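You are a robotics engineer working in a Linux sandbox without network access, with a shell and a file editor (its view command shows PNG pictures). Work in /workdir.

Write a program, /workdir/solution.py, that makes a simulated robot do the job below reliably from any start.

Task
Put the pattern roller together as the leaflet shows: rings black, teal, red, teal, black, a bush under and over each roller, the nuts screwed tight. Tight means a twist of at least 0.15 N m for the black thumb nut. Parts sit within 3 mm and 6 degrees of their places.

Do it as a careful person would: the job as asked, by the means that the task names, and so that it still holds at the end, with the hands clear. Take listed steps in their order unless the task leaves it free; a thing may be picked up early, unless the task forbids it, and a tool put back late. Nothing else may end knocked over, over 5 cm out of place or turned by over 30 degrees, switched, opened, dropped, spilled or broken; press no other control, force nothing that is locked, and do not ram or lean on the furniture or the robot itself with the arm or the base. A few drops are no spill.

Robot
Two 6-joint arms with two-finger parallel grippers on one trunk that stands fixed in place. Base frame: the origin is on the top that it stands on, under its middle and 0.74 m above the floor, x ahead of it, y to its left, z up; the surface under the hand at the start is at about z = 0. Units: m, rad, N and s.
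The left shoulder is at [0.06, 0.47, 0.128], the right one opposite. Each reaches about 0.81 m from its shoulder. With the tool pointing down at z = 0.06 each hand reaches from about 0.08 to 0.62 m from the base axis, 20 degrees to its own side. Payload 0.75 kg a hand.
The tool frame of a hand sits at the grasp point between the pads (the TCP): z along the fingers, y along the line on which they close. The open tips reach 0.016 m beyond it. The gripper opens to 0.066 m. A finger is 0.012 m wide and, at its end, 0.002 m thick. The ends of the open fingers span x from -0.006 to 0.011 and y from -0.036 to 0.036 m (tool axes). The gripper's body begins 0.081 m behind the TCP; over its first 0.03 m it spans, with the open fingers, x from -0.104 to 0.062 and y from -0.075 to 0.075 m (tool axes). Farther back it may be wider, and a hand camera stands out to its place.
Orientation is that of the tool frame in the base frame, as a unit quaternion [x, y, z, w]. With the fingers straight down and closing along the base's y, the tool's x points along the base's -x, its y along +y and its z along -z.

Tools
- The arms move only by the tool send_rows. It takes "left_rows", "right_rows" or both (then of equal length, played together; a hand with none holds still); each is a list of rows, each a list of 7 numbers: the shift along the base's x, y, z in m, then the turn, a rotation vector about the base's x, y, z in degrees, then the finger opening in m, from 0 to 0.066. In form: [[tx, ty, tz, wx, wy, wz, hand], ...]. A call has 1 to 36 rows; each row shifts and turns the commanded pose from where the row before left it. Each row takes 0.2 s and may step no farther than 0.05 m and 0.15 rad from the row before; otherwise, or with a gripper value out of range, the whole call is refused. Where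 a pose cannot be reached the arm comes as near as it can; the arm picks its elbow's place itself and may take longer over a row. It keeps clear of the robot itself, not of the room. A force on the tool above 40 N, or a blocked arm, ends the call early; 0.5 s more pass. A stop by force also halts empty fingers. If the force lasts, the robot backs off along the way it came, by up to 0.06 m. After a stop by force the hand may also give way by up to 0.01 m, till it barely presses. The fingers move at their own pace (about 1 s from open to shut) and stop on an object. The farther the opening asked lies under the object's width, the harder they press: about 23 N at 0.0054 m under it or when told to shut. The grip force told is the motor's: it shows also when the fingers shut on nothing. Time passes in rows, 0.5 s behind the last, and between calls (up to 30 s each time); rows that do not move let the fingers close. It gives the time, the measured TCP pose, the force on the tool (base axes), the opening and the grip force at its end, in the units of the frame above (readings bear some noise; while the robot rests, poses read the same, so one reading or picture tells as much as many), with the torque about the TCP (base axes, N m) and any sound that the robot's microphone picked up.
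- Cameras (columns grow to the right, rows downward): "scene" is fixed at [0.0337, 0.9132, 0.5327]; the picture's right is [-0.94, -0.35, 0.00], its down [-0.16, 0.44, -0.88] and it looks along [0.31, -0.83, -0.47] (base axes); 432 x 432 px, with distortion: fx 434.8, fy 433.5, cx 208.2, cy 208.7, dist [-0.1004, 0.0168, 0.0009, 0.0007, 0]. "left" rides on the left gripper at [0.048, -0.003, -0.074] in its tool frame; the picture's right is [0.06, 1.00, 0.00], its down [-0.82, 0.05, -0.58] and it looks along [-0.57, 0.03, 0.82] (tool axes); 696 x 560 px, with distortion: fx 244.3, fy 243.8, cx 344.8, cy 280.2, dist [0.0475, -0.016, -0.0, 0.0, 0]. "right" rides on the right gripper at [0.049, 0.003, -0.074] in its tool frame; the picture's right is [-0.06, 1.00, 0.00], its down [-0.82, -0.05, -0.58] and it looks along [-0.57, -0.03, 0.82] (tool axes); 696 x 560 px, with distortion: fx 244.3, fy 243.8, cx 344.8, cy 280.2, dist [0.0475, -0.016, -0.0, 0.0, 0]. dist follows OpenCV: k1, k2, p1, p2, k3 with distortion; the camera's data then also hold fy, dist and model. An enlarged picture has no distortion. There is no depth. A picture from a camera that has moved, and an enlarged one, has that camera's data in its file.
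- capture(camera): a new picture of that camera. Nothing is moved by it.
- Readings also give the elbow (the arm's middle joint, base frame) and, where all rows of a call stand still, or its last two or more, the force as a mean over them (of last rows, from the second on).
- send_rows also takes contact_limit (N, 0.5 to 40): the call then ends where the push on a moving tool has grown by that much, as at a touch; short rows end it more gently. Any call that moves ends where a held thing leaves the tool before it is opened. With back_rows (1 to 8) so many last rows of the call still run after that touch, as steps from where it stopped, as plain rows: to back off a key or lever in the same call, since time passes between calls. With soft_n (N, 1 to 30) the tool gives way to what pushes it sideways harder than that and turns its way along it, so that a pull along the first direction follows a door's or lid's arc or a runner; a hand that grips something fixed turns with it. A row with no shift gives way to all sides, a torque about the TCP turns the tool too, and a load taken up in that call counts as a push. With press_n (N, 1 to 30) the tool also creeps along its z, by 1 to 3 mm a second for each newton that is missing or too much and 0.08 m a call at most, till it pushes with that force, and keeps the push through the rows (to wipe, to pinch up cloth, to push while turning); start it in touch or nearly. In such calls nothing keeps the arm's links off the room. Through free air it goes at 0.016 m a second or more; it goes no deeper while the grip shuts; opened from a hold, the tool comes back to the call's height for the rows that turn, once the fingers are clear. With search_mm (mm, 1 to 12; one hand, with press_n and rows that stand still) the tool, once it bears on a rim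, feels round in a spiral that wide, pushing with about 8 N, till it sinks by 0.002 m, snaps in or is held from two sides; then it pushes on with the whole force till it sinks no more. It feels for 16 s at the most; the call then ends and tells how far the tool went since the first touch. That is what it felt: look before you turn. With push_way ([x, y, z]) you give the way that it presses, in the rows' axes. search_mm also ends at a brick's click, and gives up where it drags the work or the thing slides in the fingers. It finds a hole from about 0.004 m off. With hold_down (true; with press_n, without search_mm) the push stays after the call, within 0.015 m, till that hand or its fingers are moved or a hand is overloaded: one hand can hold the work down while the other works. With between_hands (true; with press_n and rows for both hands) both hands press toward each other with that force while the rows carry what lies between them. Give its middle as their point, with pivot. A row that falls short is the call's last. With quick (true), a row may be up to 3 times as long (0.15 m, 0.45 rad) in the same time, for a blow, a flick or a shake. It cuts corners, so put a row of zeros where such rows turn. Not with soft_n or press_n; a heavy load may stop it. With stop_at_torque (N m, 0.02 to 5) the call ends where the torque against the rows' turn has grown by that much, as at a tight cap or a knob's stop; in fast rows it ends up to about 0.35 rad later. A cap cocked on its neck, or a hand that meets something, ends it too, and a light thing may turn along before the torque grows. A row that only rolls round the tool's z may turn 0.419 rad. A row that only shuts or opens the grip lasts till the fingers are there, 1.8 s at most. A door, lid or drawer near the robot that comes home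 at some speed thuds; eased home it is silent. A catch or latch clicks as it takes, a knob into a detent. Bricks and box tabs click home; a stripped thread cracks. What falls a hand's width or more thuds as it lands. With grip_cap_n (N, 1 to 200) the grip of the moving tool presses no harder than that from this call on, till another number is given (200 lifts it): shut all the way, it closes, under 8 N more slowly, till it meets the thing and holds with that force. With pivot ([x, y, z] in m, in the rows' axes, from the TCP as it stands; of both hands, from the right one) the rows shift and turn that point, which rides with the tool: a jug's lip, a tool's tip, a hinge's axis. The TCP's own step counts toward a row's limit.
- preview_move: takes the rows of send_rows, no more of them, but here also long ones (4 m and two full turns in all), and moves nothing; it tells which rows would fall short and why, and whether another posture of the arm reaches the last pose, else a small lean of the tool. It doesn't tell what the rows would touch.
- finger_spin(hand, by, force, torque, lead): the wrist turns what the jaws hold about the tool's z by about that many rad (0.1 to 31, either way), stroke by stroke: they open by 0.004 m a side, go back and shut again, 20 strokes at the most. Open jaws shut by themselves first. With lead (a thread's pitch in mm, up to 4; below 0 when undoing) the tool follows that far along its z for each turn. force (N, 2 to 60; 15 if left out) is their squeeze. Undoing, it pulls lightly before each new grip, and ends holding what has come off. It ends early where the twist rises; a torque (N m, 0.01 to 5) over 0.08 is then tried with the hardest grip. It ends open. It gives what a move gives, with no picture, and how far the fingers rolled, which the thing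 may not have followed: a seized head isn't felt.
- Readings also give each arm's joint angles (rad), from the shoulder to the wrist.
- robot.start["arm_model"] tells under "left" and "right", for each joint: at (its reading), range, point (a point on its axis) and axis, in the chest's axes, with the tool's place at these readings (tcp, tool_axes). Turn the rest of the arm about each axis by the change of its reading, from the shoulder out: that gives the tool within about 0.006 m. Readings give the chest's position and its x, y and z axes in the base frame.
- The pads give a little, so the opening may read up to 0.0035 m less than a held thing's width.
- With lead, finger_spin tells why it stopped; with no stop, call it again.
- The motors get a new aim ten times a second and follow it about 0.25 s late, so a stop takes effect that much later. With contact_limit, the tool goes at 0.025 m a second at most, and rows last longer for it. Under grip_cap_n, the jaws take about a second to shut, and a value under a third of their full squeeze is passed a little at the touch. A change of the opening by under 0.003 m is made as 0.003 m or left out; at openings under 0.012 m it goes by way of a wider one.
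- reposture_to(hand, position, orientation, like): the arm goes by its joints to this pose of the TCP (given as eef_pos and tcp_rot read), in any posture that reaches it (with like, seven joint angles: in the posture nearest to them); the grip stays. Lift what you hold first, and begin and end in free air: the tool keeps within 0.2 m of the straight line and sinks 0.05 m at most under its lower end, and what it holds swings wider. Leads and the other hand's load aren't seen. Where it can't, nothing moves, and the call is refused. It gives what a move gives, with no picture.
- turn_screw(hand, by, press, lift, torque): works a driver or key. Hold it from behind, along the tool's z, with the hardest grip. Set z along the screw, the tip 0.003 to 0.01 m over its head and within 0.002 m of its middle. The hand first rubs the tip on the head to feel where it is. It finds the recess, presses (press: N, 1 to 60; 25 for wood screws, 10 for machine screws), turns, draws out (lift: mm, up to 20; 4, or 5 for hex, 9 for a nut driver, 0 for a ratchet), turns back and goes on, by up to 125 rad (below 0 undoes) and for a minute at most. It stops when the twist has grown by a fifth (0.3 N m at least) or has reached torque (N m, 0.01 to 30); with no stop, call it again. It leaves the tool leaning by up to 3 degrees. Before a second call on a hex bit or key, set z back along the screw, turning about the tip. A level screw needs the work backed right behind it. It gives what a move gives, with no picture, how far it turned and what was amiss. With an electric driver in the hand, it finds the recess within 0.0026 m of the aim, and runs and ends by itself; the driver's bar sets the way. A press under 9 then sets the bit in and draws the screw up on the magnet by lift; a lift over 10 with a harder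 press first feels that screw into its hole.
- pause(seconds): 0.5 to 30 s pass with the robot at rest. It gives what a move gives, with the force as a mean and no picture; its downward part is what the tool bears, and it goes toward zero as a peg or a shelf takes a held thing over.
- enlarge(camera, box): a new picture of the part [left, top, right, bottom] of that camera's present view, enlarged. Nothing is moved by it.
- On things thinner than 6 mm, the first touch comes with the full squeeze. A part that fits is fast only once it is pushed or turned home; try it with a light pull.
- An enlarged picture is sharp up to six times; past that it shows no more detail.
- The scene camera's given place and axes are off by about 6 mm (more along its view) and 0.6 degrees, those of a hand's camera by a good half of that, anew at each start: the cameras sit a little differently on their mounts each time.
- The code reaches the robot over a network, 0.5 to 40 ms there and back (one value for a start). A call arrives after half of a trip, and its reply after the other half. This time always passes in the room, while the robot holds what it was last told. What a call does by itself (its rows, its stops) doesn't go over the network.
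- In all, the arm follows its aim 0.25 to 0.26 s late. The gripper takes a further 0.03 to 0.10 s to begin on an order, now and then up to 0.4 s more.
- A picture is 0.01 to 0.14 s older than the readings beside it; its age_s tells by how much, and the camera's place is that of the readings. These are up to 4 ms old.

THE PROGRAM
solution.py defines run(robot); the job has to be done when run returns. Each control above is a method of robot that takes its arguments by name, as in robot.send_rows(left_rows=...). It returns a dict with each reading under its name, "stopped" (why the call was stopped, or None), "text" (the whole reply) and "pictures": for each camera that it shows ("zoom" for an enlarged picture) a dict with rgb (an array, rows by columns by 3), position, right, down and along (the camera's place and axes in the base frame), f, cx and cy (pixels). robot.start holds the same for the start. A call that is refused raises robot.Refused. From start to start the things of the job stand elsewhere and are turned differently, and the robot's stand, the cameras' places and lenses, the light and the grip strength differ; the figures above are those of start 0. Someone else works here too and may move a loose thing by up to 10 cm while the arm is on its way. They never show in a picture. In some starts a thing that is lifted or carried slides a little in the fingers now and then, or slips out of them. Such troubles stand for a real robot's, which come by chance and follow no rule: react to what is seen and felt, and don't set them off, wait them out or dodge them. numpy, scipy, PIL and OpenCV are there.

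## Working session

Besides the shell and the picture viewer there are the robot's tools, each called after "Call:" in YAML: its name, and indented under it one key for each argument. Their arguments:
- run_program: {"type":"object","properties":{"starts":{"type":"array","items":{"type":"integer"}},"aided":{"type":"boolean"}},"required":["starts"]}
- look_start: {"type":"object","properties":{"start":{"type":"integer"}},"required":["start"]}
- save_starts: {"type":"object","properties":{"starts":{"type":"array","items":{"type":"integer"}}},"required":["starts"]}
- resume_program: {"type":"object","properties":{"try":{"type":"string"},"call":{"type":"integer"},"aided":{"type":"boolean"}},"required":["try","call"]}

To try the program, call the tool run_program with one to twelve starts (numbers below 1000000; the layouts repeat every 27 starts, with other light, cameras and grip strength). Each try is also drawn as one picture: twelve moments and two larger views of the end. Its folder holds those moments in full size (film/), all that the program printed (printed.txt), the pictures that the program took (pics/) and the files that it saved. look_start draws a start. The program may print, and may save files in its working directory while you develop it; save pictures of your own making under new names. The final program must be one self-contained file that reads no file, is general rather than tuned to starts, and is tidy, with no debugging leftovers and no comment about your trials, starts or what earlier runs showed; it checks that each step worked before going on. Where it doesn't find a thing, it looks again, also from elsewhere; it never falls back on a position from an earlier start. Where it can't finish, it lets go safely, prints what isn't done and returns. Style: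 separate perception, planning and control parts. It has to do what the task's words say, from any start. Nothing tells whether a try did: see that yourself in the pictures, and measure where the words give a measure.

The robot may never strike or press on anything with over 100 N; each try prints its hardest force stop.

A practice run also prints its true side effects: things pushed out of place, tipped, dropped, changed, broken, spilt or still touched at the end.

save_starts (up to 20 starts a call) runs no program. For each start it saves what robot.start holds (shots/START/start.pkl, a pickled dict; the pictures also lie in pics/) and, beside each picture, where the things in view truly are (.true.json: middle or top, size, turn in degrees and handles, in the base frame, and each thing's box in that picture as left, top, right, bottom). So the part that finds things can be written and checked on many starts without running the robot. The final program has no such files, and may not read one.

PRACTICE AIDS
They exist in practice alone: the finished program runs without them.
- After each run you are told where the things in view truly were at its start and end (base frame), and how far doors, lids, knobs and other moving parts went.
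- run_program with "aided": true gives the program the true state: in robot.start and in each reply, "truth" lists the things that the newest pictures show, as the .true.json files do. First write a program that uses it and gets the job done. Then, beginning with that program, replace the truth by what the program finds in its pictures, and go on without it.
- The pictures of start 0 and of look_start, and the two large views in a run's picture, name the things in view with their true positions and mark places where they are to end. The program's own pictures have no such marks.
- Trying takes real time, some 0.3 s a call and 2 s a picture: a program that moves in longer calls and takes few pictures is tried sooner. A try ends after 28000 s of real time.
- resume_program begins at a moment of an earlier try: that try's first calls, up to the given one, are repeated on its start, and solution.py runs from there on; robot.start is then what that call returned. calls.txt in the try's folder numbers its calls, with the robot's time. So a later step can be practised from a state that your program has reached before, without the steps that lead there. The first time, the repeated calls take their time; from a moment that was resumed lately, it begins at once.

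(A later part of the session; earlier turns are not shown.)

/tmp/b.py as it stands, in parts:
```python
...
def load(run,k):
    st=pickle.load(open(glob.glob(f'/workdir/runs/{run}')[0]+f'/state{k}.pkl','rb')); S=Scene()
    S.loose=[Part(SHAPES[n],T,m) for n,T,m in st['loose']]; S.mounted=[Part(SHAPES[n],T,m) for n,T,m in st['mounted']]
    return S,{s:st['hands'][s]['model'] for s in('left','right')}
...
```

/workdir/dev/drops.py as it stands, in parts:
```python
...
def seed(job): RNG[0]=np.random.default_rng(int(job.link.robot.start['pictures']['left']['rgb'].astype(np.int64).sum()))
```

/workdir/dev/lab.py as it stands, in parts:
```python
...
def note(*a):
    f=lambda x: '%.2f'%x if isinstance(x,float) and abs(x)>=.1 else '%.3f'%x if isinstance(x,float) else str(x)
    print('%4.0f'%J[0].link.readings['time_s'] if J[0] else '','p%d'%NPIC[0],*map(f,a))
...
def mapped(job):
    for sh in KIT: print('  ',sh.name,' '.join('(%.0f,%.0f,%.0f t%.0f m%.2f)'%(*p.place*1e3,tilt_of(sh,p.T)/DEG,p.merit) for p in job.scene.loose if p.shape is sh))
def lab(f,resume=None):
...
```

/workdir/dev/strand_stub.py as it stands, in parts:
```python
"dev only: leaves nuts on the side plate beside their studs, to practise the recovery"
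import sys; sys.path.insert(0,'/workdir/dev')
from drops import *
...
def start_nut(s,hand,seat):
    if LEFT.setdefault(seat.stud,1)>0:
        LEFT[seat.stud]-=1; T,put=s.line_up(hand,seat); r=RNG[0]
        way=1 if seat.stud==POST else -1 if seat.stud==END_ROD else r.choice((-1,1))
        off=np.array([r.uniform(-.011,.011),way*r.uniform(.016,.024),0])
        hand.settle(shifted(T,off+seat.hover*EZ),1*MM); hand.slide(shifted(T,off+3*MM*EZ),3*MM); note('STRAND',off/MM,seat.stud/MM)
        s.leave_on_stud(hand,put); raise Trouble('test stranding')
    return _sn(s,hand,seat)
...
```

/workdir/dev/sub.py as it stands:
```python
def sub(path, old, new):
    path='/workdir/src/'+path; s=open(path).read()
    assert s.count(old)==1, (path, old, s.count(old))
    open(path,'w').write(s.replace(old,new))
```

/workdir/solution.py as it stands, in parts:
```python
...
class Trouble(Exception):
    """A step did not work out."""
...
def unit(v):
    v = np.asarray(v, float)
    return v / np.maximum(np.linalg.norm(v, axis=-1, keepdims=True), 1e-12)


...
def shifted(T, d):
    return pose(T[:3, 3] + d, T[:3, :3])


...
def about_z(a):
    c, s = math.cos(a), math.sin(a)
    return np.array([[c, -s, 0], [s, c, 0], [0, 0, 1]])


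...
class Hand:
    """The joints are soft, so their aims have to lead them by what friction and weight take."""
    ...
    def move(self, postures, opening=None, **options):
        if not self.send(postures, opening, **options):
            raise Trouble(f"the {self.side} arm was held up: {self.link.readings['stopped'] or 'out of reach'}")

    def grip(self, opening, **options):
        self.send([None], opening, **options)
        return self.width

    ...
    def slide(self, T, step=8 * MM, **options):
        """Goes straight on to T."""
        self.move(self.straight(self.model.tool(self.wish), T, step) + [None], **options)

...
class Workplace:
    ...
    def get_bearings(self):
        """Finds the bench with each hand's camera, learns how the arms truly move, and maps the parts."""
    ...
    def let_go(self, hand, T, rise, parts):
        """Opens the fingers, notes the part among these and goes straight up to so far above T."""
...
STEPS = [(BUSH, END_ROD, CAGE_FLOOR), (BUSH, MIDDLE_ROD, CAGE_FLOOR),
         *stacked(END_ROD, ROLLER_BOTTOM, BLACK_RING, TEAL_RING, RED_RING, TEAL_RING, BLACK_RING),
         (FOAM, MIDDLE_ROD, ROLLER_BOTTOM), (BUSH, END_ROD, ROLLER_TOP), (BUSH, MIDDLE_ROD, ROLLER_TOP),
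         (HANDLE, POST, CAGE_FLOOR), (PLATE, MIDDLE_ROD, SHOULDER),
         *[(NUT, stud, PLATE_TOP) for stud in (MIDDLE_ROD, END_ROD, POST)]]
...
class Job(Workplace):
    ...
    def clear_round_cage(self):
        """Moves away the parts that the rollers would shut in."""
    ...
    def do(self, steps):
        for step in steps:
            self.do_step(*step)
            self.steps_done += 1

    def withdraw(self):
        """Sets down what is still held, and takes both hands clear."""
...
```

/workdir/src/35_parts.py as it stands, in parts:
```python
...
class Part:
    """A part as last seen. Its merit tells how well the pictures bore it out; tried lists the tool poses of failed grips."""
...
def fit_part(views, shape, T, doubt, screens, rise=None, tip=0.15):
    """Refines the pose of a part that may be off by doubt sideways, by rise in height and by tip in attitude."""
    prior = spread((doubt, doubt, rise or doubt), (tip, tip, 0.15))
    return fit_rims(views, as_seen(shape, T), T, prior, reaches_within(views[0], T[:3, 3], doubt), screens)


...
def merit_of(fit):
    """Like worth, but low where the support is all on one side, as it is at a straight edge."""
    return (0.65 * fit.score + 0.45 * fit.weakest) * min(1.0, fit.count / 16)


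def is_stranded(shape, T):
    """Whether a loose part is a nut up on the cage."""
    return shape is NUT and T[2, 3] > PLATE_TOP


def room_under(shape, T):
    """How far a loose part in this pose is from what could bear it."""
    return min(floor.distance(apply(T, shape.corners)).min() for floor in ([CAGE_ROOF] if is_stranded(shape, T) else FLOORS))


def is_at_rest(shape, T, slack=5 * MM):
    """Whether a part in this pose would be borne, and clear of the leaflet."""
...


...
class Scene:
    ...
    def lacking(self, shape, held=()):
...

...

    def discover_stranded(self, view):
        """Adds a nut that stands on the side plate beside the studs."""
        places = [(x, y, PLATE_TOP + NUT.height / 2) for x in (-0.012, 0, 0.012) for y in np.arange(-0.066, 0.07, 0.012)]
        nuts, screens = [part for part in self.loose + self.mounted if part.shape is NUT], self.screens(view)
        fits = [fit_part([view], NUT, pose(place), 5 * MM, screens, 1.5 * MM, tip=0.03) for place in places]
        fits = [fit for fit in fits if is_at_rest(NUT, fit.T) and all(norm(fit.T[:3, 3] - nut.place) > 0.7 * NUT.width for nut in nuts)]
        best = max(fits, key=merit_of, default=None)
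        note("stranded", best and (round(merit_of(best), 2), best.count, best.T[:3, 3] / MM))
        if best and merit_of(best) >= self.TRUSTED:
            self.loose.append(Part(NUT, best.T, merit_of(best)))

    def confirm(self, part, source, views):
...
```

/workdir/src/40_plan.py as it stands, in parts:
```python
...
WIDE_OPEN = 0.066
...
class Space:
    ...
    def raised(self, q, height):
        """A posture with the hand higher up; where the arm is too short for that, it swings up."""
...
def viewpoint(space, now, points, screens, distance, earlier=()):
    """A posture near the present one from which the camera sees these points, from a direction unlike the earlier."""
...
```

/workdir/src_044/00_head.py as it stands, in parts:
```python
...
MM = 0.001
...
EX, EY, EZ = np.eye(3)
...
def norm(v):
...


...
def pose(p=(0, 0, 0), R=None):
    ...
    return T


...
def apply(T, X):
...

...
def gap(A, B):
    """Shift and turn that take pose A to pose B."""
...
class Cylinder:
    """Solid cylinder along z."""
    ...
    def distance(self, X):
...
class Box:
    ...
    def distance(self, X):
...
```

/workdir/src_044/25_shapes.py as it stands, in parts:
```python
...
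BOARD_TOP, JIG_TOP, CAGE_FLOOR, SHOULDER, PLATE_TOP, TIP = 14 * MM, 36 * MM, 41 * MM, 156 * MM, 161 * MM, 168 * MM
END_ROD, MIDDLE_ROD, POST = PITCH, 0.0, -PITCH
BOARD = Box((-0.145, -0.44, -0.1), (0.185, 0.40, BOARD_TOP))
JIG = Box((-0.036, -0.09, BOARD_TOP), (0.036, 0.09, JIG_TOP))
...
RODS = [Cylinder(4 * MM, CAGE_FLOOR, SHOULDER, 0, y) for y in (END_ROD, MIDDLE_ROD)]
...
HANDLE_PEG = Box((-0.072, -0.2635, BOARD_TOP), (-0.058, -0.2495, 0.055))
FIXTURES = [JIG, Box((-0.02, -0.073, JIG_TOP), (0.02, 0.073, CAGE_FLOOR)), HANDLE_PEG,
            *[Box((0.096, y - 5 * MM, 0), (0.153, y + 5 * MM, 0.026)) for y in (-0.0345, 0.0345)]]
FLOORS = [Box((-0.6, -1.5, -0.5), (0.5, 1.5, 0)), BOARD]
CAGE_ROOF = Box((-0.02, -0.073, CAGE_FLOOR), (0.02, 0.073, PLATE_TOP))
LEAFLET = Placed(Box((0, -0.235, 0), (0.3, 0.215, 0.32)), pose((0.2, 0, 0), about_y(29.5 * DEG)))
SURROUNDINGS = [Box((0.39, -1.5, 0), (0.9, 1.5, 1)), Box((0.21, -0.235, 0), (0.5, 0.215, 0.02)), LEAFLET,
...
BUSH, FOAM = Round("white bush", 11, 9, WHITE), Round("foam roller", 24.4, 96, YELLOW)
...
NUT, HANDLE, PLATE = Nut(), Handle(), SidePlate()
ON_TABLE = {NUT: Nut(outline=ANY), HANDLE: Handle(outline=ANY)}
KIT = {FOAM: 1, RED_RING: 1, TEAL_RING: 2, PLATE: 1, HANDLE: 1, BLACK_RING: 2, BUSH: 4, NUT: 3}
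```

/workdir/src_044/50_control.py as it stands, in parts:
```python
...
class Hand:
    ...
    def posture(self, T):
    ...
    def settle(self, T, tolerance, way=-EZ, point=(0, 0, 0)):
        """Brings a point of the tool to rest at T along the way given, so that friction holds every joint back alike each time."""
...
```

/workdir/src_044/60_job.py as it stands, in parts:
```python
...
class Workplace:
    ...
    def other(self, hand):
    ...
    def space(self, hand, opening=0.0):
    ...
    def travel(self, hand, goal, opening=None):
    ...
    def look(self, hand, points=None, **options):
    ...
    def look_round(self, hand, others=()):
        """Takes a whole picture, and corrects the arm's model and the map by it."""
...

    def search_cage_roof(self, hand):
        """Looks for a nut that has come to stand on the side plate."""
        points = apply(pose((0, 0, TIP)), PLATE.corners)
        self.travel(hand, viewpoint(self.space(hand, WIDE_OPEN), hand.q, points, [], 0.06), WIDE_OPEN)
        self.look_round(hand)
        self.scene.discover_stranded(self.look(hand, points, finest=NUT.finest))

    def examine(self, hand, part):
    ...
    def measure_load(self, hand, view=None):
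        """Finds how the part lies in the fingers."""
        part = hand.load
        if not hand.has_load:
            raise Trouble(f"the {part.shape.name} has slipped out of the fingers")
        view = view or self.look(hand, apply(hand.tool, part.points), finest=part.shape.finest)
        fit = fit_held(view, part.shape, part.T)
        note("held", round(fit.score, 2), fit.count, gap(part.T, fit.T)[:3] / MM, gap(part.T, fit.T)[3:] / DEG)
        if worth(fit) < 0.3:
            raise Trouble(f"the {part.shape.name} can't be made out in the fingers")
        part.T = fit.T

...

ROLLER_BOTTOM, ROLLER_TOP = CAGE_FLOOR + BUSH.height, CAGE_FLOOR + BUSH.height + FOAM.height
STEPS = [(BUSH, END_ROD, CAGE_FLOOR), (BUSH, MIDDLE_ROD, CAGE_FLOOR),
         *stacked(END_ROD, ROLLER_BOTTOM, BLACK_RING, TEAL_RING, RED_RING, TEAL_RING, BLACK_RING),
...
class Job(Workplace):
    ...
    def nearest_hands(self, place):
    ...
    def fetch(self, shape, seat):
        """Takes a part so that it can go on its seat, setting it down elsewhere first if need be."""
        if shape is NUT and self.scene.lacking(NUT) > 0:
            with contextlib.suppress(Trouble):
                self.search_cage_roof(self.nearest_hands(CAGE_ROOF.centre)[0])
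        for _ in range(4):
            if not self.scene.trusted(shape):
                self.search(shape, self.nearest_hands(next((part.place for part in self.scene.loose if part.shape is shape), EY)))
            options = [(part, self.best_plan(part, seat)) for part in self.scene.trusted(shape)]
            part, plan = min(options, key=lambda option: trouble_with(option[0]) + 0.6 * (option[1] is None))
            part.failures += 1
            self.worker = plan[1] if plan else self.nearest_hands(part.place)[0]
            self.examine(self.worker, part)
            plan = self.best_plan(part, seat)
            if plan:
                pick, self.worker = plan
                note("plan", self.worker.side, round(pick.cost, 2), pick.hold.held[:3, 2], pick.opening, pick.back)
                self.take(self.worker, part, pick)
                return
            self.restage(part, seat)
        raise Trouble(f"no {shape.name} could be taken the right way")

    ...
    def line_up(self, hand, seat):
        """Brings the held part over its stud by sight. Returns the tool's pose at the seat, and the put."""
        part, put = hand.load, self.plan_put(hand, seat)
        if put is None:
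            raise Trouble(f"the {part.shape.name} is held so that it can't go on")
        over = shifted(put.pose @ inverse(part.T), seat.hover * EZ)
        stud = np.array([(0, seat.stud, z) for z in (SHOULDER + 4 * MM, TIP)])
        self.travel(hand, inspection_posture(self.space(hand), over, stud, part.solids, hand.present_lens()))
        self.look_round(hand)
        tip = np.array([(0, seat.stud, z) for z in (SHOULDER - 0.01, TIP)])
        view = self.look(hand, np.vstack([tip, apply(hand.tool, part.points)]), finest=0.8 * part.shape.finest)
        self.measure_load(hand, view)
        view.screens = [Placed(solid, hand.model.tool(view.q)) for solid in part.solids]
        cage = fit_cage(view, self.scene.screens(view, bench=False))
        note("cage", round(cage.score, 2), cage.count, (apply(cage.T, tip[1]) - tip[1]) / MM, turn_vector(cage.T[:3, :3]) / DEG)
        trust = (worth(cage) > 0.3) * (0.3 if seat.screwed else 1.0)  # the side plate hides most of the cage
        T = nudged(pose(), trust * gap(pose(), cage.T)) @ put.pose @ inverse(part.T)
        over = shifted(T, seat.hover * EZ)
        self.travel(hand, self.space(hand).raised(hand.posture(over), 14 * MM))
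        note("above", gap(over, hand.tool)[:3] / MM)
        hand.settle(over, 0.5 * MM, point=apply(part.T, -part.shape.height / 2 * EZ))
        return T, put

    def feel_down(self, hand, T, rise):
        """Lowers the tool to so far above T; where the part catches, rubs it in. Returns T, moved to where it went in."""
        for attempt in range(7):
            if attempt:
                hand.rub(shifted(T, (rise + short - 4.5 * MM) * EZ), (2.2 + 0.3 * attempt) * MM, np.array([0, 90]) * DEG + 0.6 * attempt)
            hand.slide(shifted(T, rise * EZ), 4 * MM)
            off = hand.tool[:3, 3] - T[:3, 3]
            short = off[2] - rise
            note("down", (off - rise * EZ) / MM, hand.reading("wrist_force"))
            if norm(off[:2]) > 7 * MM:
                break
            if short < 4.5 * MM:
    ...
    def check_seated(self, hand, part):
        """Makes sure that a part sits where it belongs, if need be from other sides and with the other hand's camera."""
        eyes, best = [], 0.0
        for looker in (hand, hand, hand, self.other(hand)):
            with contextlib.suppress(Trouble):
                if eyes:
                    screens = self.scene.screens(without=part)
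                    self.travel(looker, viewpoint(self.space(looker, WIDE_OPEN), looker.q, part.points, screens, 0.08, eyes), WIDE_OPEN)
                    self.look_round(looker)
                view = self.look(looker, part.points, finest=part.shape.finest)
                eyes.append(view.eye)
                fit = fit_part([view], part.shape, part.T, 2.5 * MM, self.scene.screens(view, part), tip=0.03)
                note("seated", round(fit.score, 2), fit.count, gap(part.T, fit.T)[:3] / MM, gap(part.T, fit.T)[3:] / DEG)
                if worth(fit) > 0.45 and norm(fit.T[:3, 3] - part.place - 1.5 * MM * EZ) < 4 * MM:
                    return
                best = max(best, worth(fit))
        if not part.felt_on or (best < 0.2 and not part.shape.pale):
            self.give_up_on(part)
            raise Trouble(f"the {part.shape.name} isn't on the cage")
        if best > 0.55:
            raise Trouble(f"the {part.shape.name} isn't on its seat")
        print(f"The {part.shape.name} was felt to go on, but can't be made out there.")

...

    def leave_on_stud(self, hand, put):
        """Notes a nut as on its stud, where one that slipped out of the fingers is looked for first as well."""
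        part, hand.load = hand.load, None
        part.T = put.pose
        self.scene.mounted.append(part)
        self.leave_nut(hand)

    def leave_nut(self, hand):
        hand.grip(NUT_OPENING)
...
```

```bash
cd /workdir
cat > /tmp/ed1.py <<'E'
import sys; sys.path.insert(0,'/workdir/dev')
from sub import sub
sub('25_shapes.py','''FIXTURES = [JIG, Box((-0.02, -0.073, JIG_TOP), (0.02, 0.073, CAGE_FLOOR)), HANDLE_PEG,
            *[Box((0.096, y - 5 * MM, 0), (0.153, y + 5 * MM, 0.026)) for y in (-0.0345, 0.0345)]]
FLOORS = [Box((-0.6, -1.5, -0.5), (0.5, 1.5, 0)), BOARD]
CAGE_ROOF = Box((-0.02, -0.073, CAGE_FLOOR), (0.02, 0.073, PLATE_TOP))
''','''CAGE_BASE, CAGE_ROOF = (Box((-0.02, -0.073, JIG_TOP), (0.02, 0.073, top)) for top in (CAGE_FLOOR, PLATE_TOP))
FIXTURES = [JIG, CAGE_BASE, HANDLE_PEG, *[Box((0.096, y - 5 * MM, 0), (0.153, y + 5 * MM, 0.026)) for y in (-0.0345, 0.0345)]]
FLOORS = [Box((-0.6, -1.5, -0.5), (0.5, 1.5, 0)), BOARD]
''')
sub('25_shapes.py','''BUSH: 4, NUT: 3}''','''BUSH: 4, NUT: 3}
ROLLER_BOTTOM, ROLLER_TOP = CAGE_FLOOR + BUSH.height, CAGE_FLOOR + BUSH.height + FOAM.height
# What may bear a small part that misses its stud
LEDGES = {NUT: [CAGE_ROOF], BUSH: [JIG, CAGE_BASE, *[Cylinder(25 * MM, ROLLER_TOP - 0.02, ROLLER_TOP, 0, y) for y in (END_ROD, MIDDLE_ROD)]]}''')
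sub('60_job.py','''ROLLER_BOTTOM, ROLLER_TOP = CAGE_FLOOR + BUSH.height, CAGE_FLOOR + BUSH.height + FOAM.height
''','')
sub('35_parts.py','''    """Whether a loose part is a nut up on the cage."""
    return shape is NUT and T[2, 3] > PLATE_TOP
''','''    """Whether a loose part is a small one up on the cage."""
    return shape in LEDGES and T[2, 3] > JIG_TOP
''')
sub('35_parts.py','''([CAGE_ROOF] if is_stranded(shape, T) else FLOORS)''','''(LEDGES[shape] if is_stranded(shape, T) else FLOORS)''')
sub('35_parts.py','''    def discover_stranded(self, view):
        """Adds a nut that stands on the side plate beside the studs."""
        places = [(x, y, PLATE_TOP + NUT.height / 2) for x in (-0.012, 0, 0.012) for y in np.arange(-0.066, 0.07, 0.012)]
        nuts, screens = [part for part in self.loose + self.mounted if part.shape is NUT], self.screens(view)
        fits = [fit_part([view], NUT, pose(place), 5 * MM, screens, 1.5 * MM, tip=0.03) for place in places]
        fits = [fit for fit in fits if is_at_rest(NUT, fit.T) and all(norm(fit.T[:3, 3] - nut.place) > 0.7 * NUT.width for nut in nuts)]
        best = max(fits, key=merit_of, default=None)
        note("stranded", best and (round(merit_of(best), 2), best.count, best.T[:3, 3] / MM))
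        if best and merit_of(best) >= self.TRUSTED:
            self.loose.append(Part(NUT, best.T, merit_of(best)))
''','''    def discover_stranded(self, shape, level, view):
        """Adds a part that stands on the cage at about this level, beside the studs."""
        spots = np.array([(x, y, level) for x in np.arange(-0.024, 0.03, 0.012) for y in np.arange(-0.078, 0.08, 0.012)])
        spots = spots[np.min([ledge.distance(spots - 6 * MM * EZ) for ledge in LEDGES[shape]], axis=0) < 0]
        screens, taken = self.screens(view), RODS + [solid for part in self.loose + self.mounted for solid in part.solids if part.shape is shape]
        fits = [fit_part([view], shape, pose(spot + shape.height / 2 * EZ), 5 * MM, screens, 2 * MM, tip=0.04) for spot in spots]
        fits = [fit for fit in fits if is_at_rest(shape, fit.T) and all(solid.distance(fit.T[:3, 3]) > 0.25 * shape.width for solid in taken)]
        best = max(fits, key=merit_of, default=None)
        note("stranded", best and (round(merit_of(best), 2), best.count, best.T[:3, 3] / MM))
        if best and merit_of(best) >= self.TRUSTED:
            self.loose.append(Part(shape, best.T, merit_of(best)))
''')
sub('60_job.py','''    def search_cage_roof(self, hand):
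        """Looks for a nut that has come to stand on the side plate."""
        points = apply(pose((0, 0, TIP)), PLATE.corners)
        self.travel(hand, viewpoint(self.space(hand, WIDE_OPEN), hand.q, points, [], 0.06), WIDE_OPEN)
        self.look_round(hand)
        self.scene.discover_stranded(self.look(hand, points, finest=NUT.finest))
''','''    def search_cage(self, hand, shape, level):
        """Looks from two sides for a lacking part that has come to stand on the cage at this level."""
        points, eyes = apply(pose((0, 0, level + 7 * MM)), PLATE.corners), []
        while len(eyes) < 2 and self.scene.lacking(shape) > 0:
            self.travel(hand, viewpoint(self.space(hand, WIDE_OPEN), hand.q, points, [], 0.06, eyes), WIDE_OPEN)
            eyes.append(self.look_round(hand).eye)
            self.scene.discover_stranded(shape, level, self.look(hand, points, finest=shape.finest))
''')
sub('60_job.py','''        if shape is NUT and self.scene.lacking(NUT) > 0:
            with contextlib.suppress(Trouble):
                self.search_cage_roof(self.nearest_hands(CAGE_ROOF.centre)[0])
''','''        if shape in LEDGES and self.failed:
            with contextlib.suppress(Trouble):
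                self.search_cage(self.nearest_hands(JIG.centre)[0], shape, seat.poses[0][0][2, 3] - shape.height / 2)
''')
sub('60_job.py','''        self.travel(hand, self.space(hand).raised(hand.posture(over), 14 * MM))
        note("above", gap(over, hand.tool)[:3] / MM)
        hand.settle(over, 0.5 * MM, point=apply(part.T, -part.shape.height / 2 * EZ))
        return T, put
''','''        try:
            self.travel(hand, self.space(hand).raised(hand.posture(over), 14 * MM))
            note("above", gap(over, hand.tool)[:3] / MM)
            hand.settle(over, 0.5 * MM, point=apply(part.T, -part.shape.height / 2 * EZ))
        except Trouble:
            if not hand.has_load and norm(gap(over, hand.tool)[:2]) < 15 * MM:
                self.note_on_stud(hand, put)
            raise
        return T, put

    def note_on_stud(self, hand, put):
        """Notes the hand's part as on its stud, where one that slipped out of the fingers close by is looked for first as well."""
        part, hand.load = hand.load, None
        part.T = put.pose
        self.scene.mounted.append(part)
''')
sub('60_job.py','''            if not hand.has_load:
                self.leave_on_stud(hand, put)
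            raise
        self.leave_on_stud(hand, put)
        return foot
''','''            if not hand.has_load:
                self.note_on_stud(hand, put)
                self.leave_nut(hand)
            raise
        self.note_on_stud(hand, put)
        self.leave_nut(hand)
        return foot
''')
sub('60_job.py','''    def leave_on_stud(self, hand, put):
        """Notes a nut as on its stud, where one that slipped out of the fingers is looked for first as well."""
        part, hand.load = hand.load, None
        part.T = put.pose
        self.scene.mounted.append(part)
        self.leave_nut(hand)

''','')
sub('60_job.py','''        for looker in (hand, hand, hand, self.other(hand)):''','''        for looker in (hand, hand, hand, self.other(hand), self.other(hand)):''')
sub('60_job.py','''        if not part.felt_on or (best < 0.2 and not part.shape.pale):''','''        if not part.felt_on or best < 0.33:''')
sub('60_job.py','''was felt to go on, but can't be made out there.''','''was felt to go on, and shows there only faintly.''')
E
python /tmp/ed1.py; sed -i 's/s.leave_on_stud(hand,put);/s.note_on_stud(hand,put); s.leave_nut(hand);/' dev/strand_stub.py
grep -n "step [0-9]* call" runs/044_start104/out.txt; cat src/30_sight.py | sed -n 1,88p
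```

```text
20: 149 p24 step 0 call 60 cpu 56
41: 200 p31 step 1 call 90 cpu 63
62: 253 p38 step 2 call 118 cpu 69
83: 293 p45 step 3 call 144 cpu 76
104: 333 p52 step 4 call 172 cpu 81
124: 378 p59 step 5 call 202 cpu 84
143: 417 p66 step 6 call 230 cpu 87
161: 447 p73 step 7 call 252 cpu 90
184: 505 p80 step 8 call 285 cpu 94
202: 536 p87 step 9 call 309 cpu 97
221: 579 p94 step 10 call 340 cpu 99
243: 628 p101 step 11 call 369 cpu 102
260: 674 p108 step 12 call 398 cpu 104
310: 870 p128 step 13 call 547 cpu 111
360:1070 p148 step 14 call 695 cpu 118


# ======================================================================================
# Perception: where the cameras are
# ======================================================================================

def patches(view, mask, level, least):
    """The connected patches of a mask with so many pixels at least, each as their places on a level."""
    count, labels, stats, _ = cv2.connectedComponentsWithStats(mask.astype(np.uint8) & view.free)
    for label in range(1, count):
        x, y, width, height, area = stats[label]
        if area >= least:
            uv = np.argwhere(labels[y:y + height, x:x + width] == label)[:, ::-1] + (x, y)
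            yield view.on_level(uv[::1 + len(uv) // 600], level)


def extent(X):
    """Middle, long direction, length and width of points on a level."""
    (x, y), (a, b), turned = cv2.minAreaRect((X[:, :2] / MM).astype(np.float32))
    bearing = turned * DEG + (0 if a > b else math.pi / 2)
    return np.array([x * MM, y * MM, X[0, 2]]), bearing, max(a, b) * MM, min(a, b) * MM


def plate_guesses(view, level):
    """Poses of the blue patches that could be side plates."""
    for threshold in (0.33, 0.16):
        blue = cv2.morphologyEx((view.log @ np.float32(BLUE) > threshold).astype(np.uint8), cv2.MORPH_CLOSE, np.ones((7, 7)))
        for X in patches(view, blue, level, 100):
            middle, bearing, length, width = extent(X)
            if 0.09 < length < 0.2 and 0.025 < width < 0.07:
                yield pose(middle, about_z(wrap(2 * (bearing - math.pi / 2)) / 2))


def reaches_for(view, covariance, place):
    """Search widths in pixels, from what this doubt about a pose calls for down to a few."""
    blur = math.sqrt(np.trace(covariance[:3, :3])) / view.pixel_size(place)
    blur += math.sqrt(np.trace(covariance[3:, 3:])) * view.focal[0]
    return [r for r in (40, 24, 13, 7) if r < 2.2 * blur] + [4, 3]


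def fit_bench(view, T, covariance, screens=()):
    prior, reaches = np.linalg.inv(covariance), reaches_for(view, covariance, T[:3, 3])
    coarse = fit_shape([view], Bench(cage=False), T, prior, [r for r in reaches if r > 7], screens, pivot=view.eye)
    return fit_shape([view], Bench(), coarse.T, prior, [r for r in reaches if r <= 7], screens, T, view.eye)


def find_bench(view):
    """The bench's pose in a view whose own pose is only roughly known, or None."""
    fits = [fit_bench(view, shifted(guess, -CAGE_FLOOR * EZ) @ pose(R=about_z(flip)), np.linalg.inv(spread(0.015, 0.05)))
            for guess in plate_guesses(view, CAGE_FLOOR) for flip in (0, math.pi)]
    best = max(fits, key=lambda fit: fit.score * min(fit.count, 150), default=None)
    return best if best and best.score > 0.5 and best.count > 80 else None


def register(view, screens=()):
    """Corrects a hand view's pose by the bench that it shows, and teaches that to the arm's model."""
    model = view.hand.model
    view.T = model.camera(view.q)
    fit = fit_bench(view, pose(), 2 * model.doubt(view.q), screens)
    if (fit.score < 0.5 or fit.count < 30) and len(model.samples) < 4:
        fit = find_bench(view) or fit
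    if fit.score < 0.5 or fit.count < 30:
        return False
    view.T = inverse(fit.T) @ view.T
    model.learn(view.q, view.T, 2 * fit.information)
    return True


def fit_cage(view, screens):
    """The cage's pose as a close view has it. A stud shows several rims, so the fit is begun from all round as well."""
    prior = np.linalg.inv(2 * view.hand.model.doubt(view.q))
    reaches = [r for r in (24, 13, 7) if r * view.pixel_size(TIP * EZ) < 4 * MM] + [4, 3]
    fits = [fit_shape([view], Cage(), pose(), prior, reaches, screens, pivot=view.eye)]
    fits += [fit_shape([view], Cage(), pose(start), prior, [4, 3, 3], screens, pose(), view.eye)
             for start in [(0, 0, 0), *revolved([(1.5 * MM, 0)], 8), *revolved([(2.8 * MM, 0)], 8)]]
    return max(fits, key=lambda fit: fit.score - 25 * norm(apply(fit.T, TIP * EZ) - TIP * EZ))


def find_mount(views, told_mount):
    """The camera's pose in the tool frame, from where the fingers show in its pictures."""
    mounts = []
    for view in views:
        local = copy.copy(view)
        local.T, local.free = told_mount, np.ones_like(view.free)
        fit = fit_shape([local], Fingers(view.opening), pose(), spread(6 * MM, 0.004), [30, 15, 6, 3], pivot=local.eye)
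        if fit.score > 0.6:
            mounts.append(gap(told_mount, inverse(fit.T) @ told_mount))
    return nudged(told_mount, np.median(mounts, axis=0)) if mounts else told_mount
```

```bash
cd /workdir; cat > dev/bush_stub.py <<'E'
"dev only: leaves bushes beside their rods and lets parts go right over their studs, to practise the recovery"
import sys; sys.path.insert(0,'/workdir/dev')
from drops import *
DONE=set(); DROP=[None]
_lu=Job.line_up
def line_up(s,hand,seat):
    k=len(s.scene.mounted); r=RNG[0]; first=k not in DONE; DONE.add(k); shape=hand.load.shape
    if first and k in PLAN[0]['drop']: DROP[0]=hand
    T,put=_lu(s,hand,seat)
    if first and k in PLAN[0]['miss']:
        way=about_z(r.uniform(-.4,.4))@unit(T[:3,0]*(1,1,0)-T[:3,2]*(1,1,0)*np.sign(-T[2,0]))*r.choice((-1,1) if abs(T[2,0])<.3 else (1,))
        way=way if abs(T[2,0])<.3 else about_z(r.uniform(-.3,.3))@unit(-T[:3,2]*(1,1,0))
        off=way*r.uniform(.017,.022); T=shifted(T,off); note('MISS',off/MM,seat.stud/MM,T[:3,2])
        hand.settle(shifted(T,seat.hover*EZ),1*MM)
        if k<2:
            hand.slide(shifted(T,seat.entered*EZ),4*MM); hand.load.felt_on=True; s.let_go(hand,T,seat.hover,s.scene.mounted).T=put.pose; raise Trouble('test miss')
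    return T,put
Job.line_up=line_up
_st=Hand.settle
def settle(s,*a,**k):
    _st(s,*a,**k)
    if DROP[0] is s:
        DROP[0]=None; s.grip(s.held_width+.012); s.move([None]*3); s.grip(0); note('DROP over stud',s.load.shape.name); raise Trouble('test drop')
Hand.settle=settle
PLAN=[None]
def main(job):
    seed(job); job.get_bearings(); mapped(job); r=RNG[0]
    PLAN[0]=dict(miss={int(r.choice((8,9)))}|({int(r.choice((0,1)))} if r.random()<.6 else set()),drop={int(r.choice((2,3,4,5,6,7)))})
    note(PLAN[0])
    try: job.clear_round_cage(); job.do(STEPS[:10])
    finally: job.withdraw()
run=lab(main)
E
cp dev/bush_stub.py solution.py
```

```text
(no output)
```

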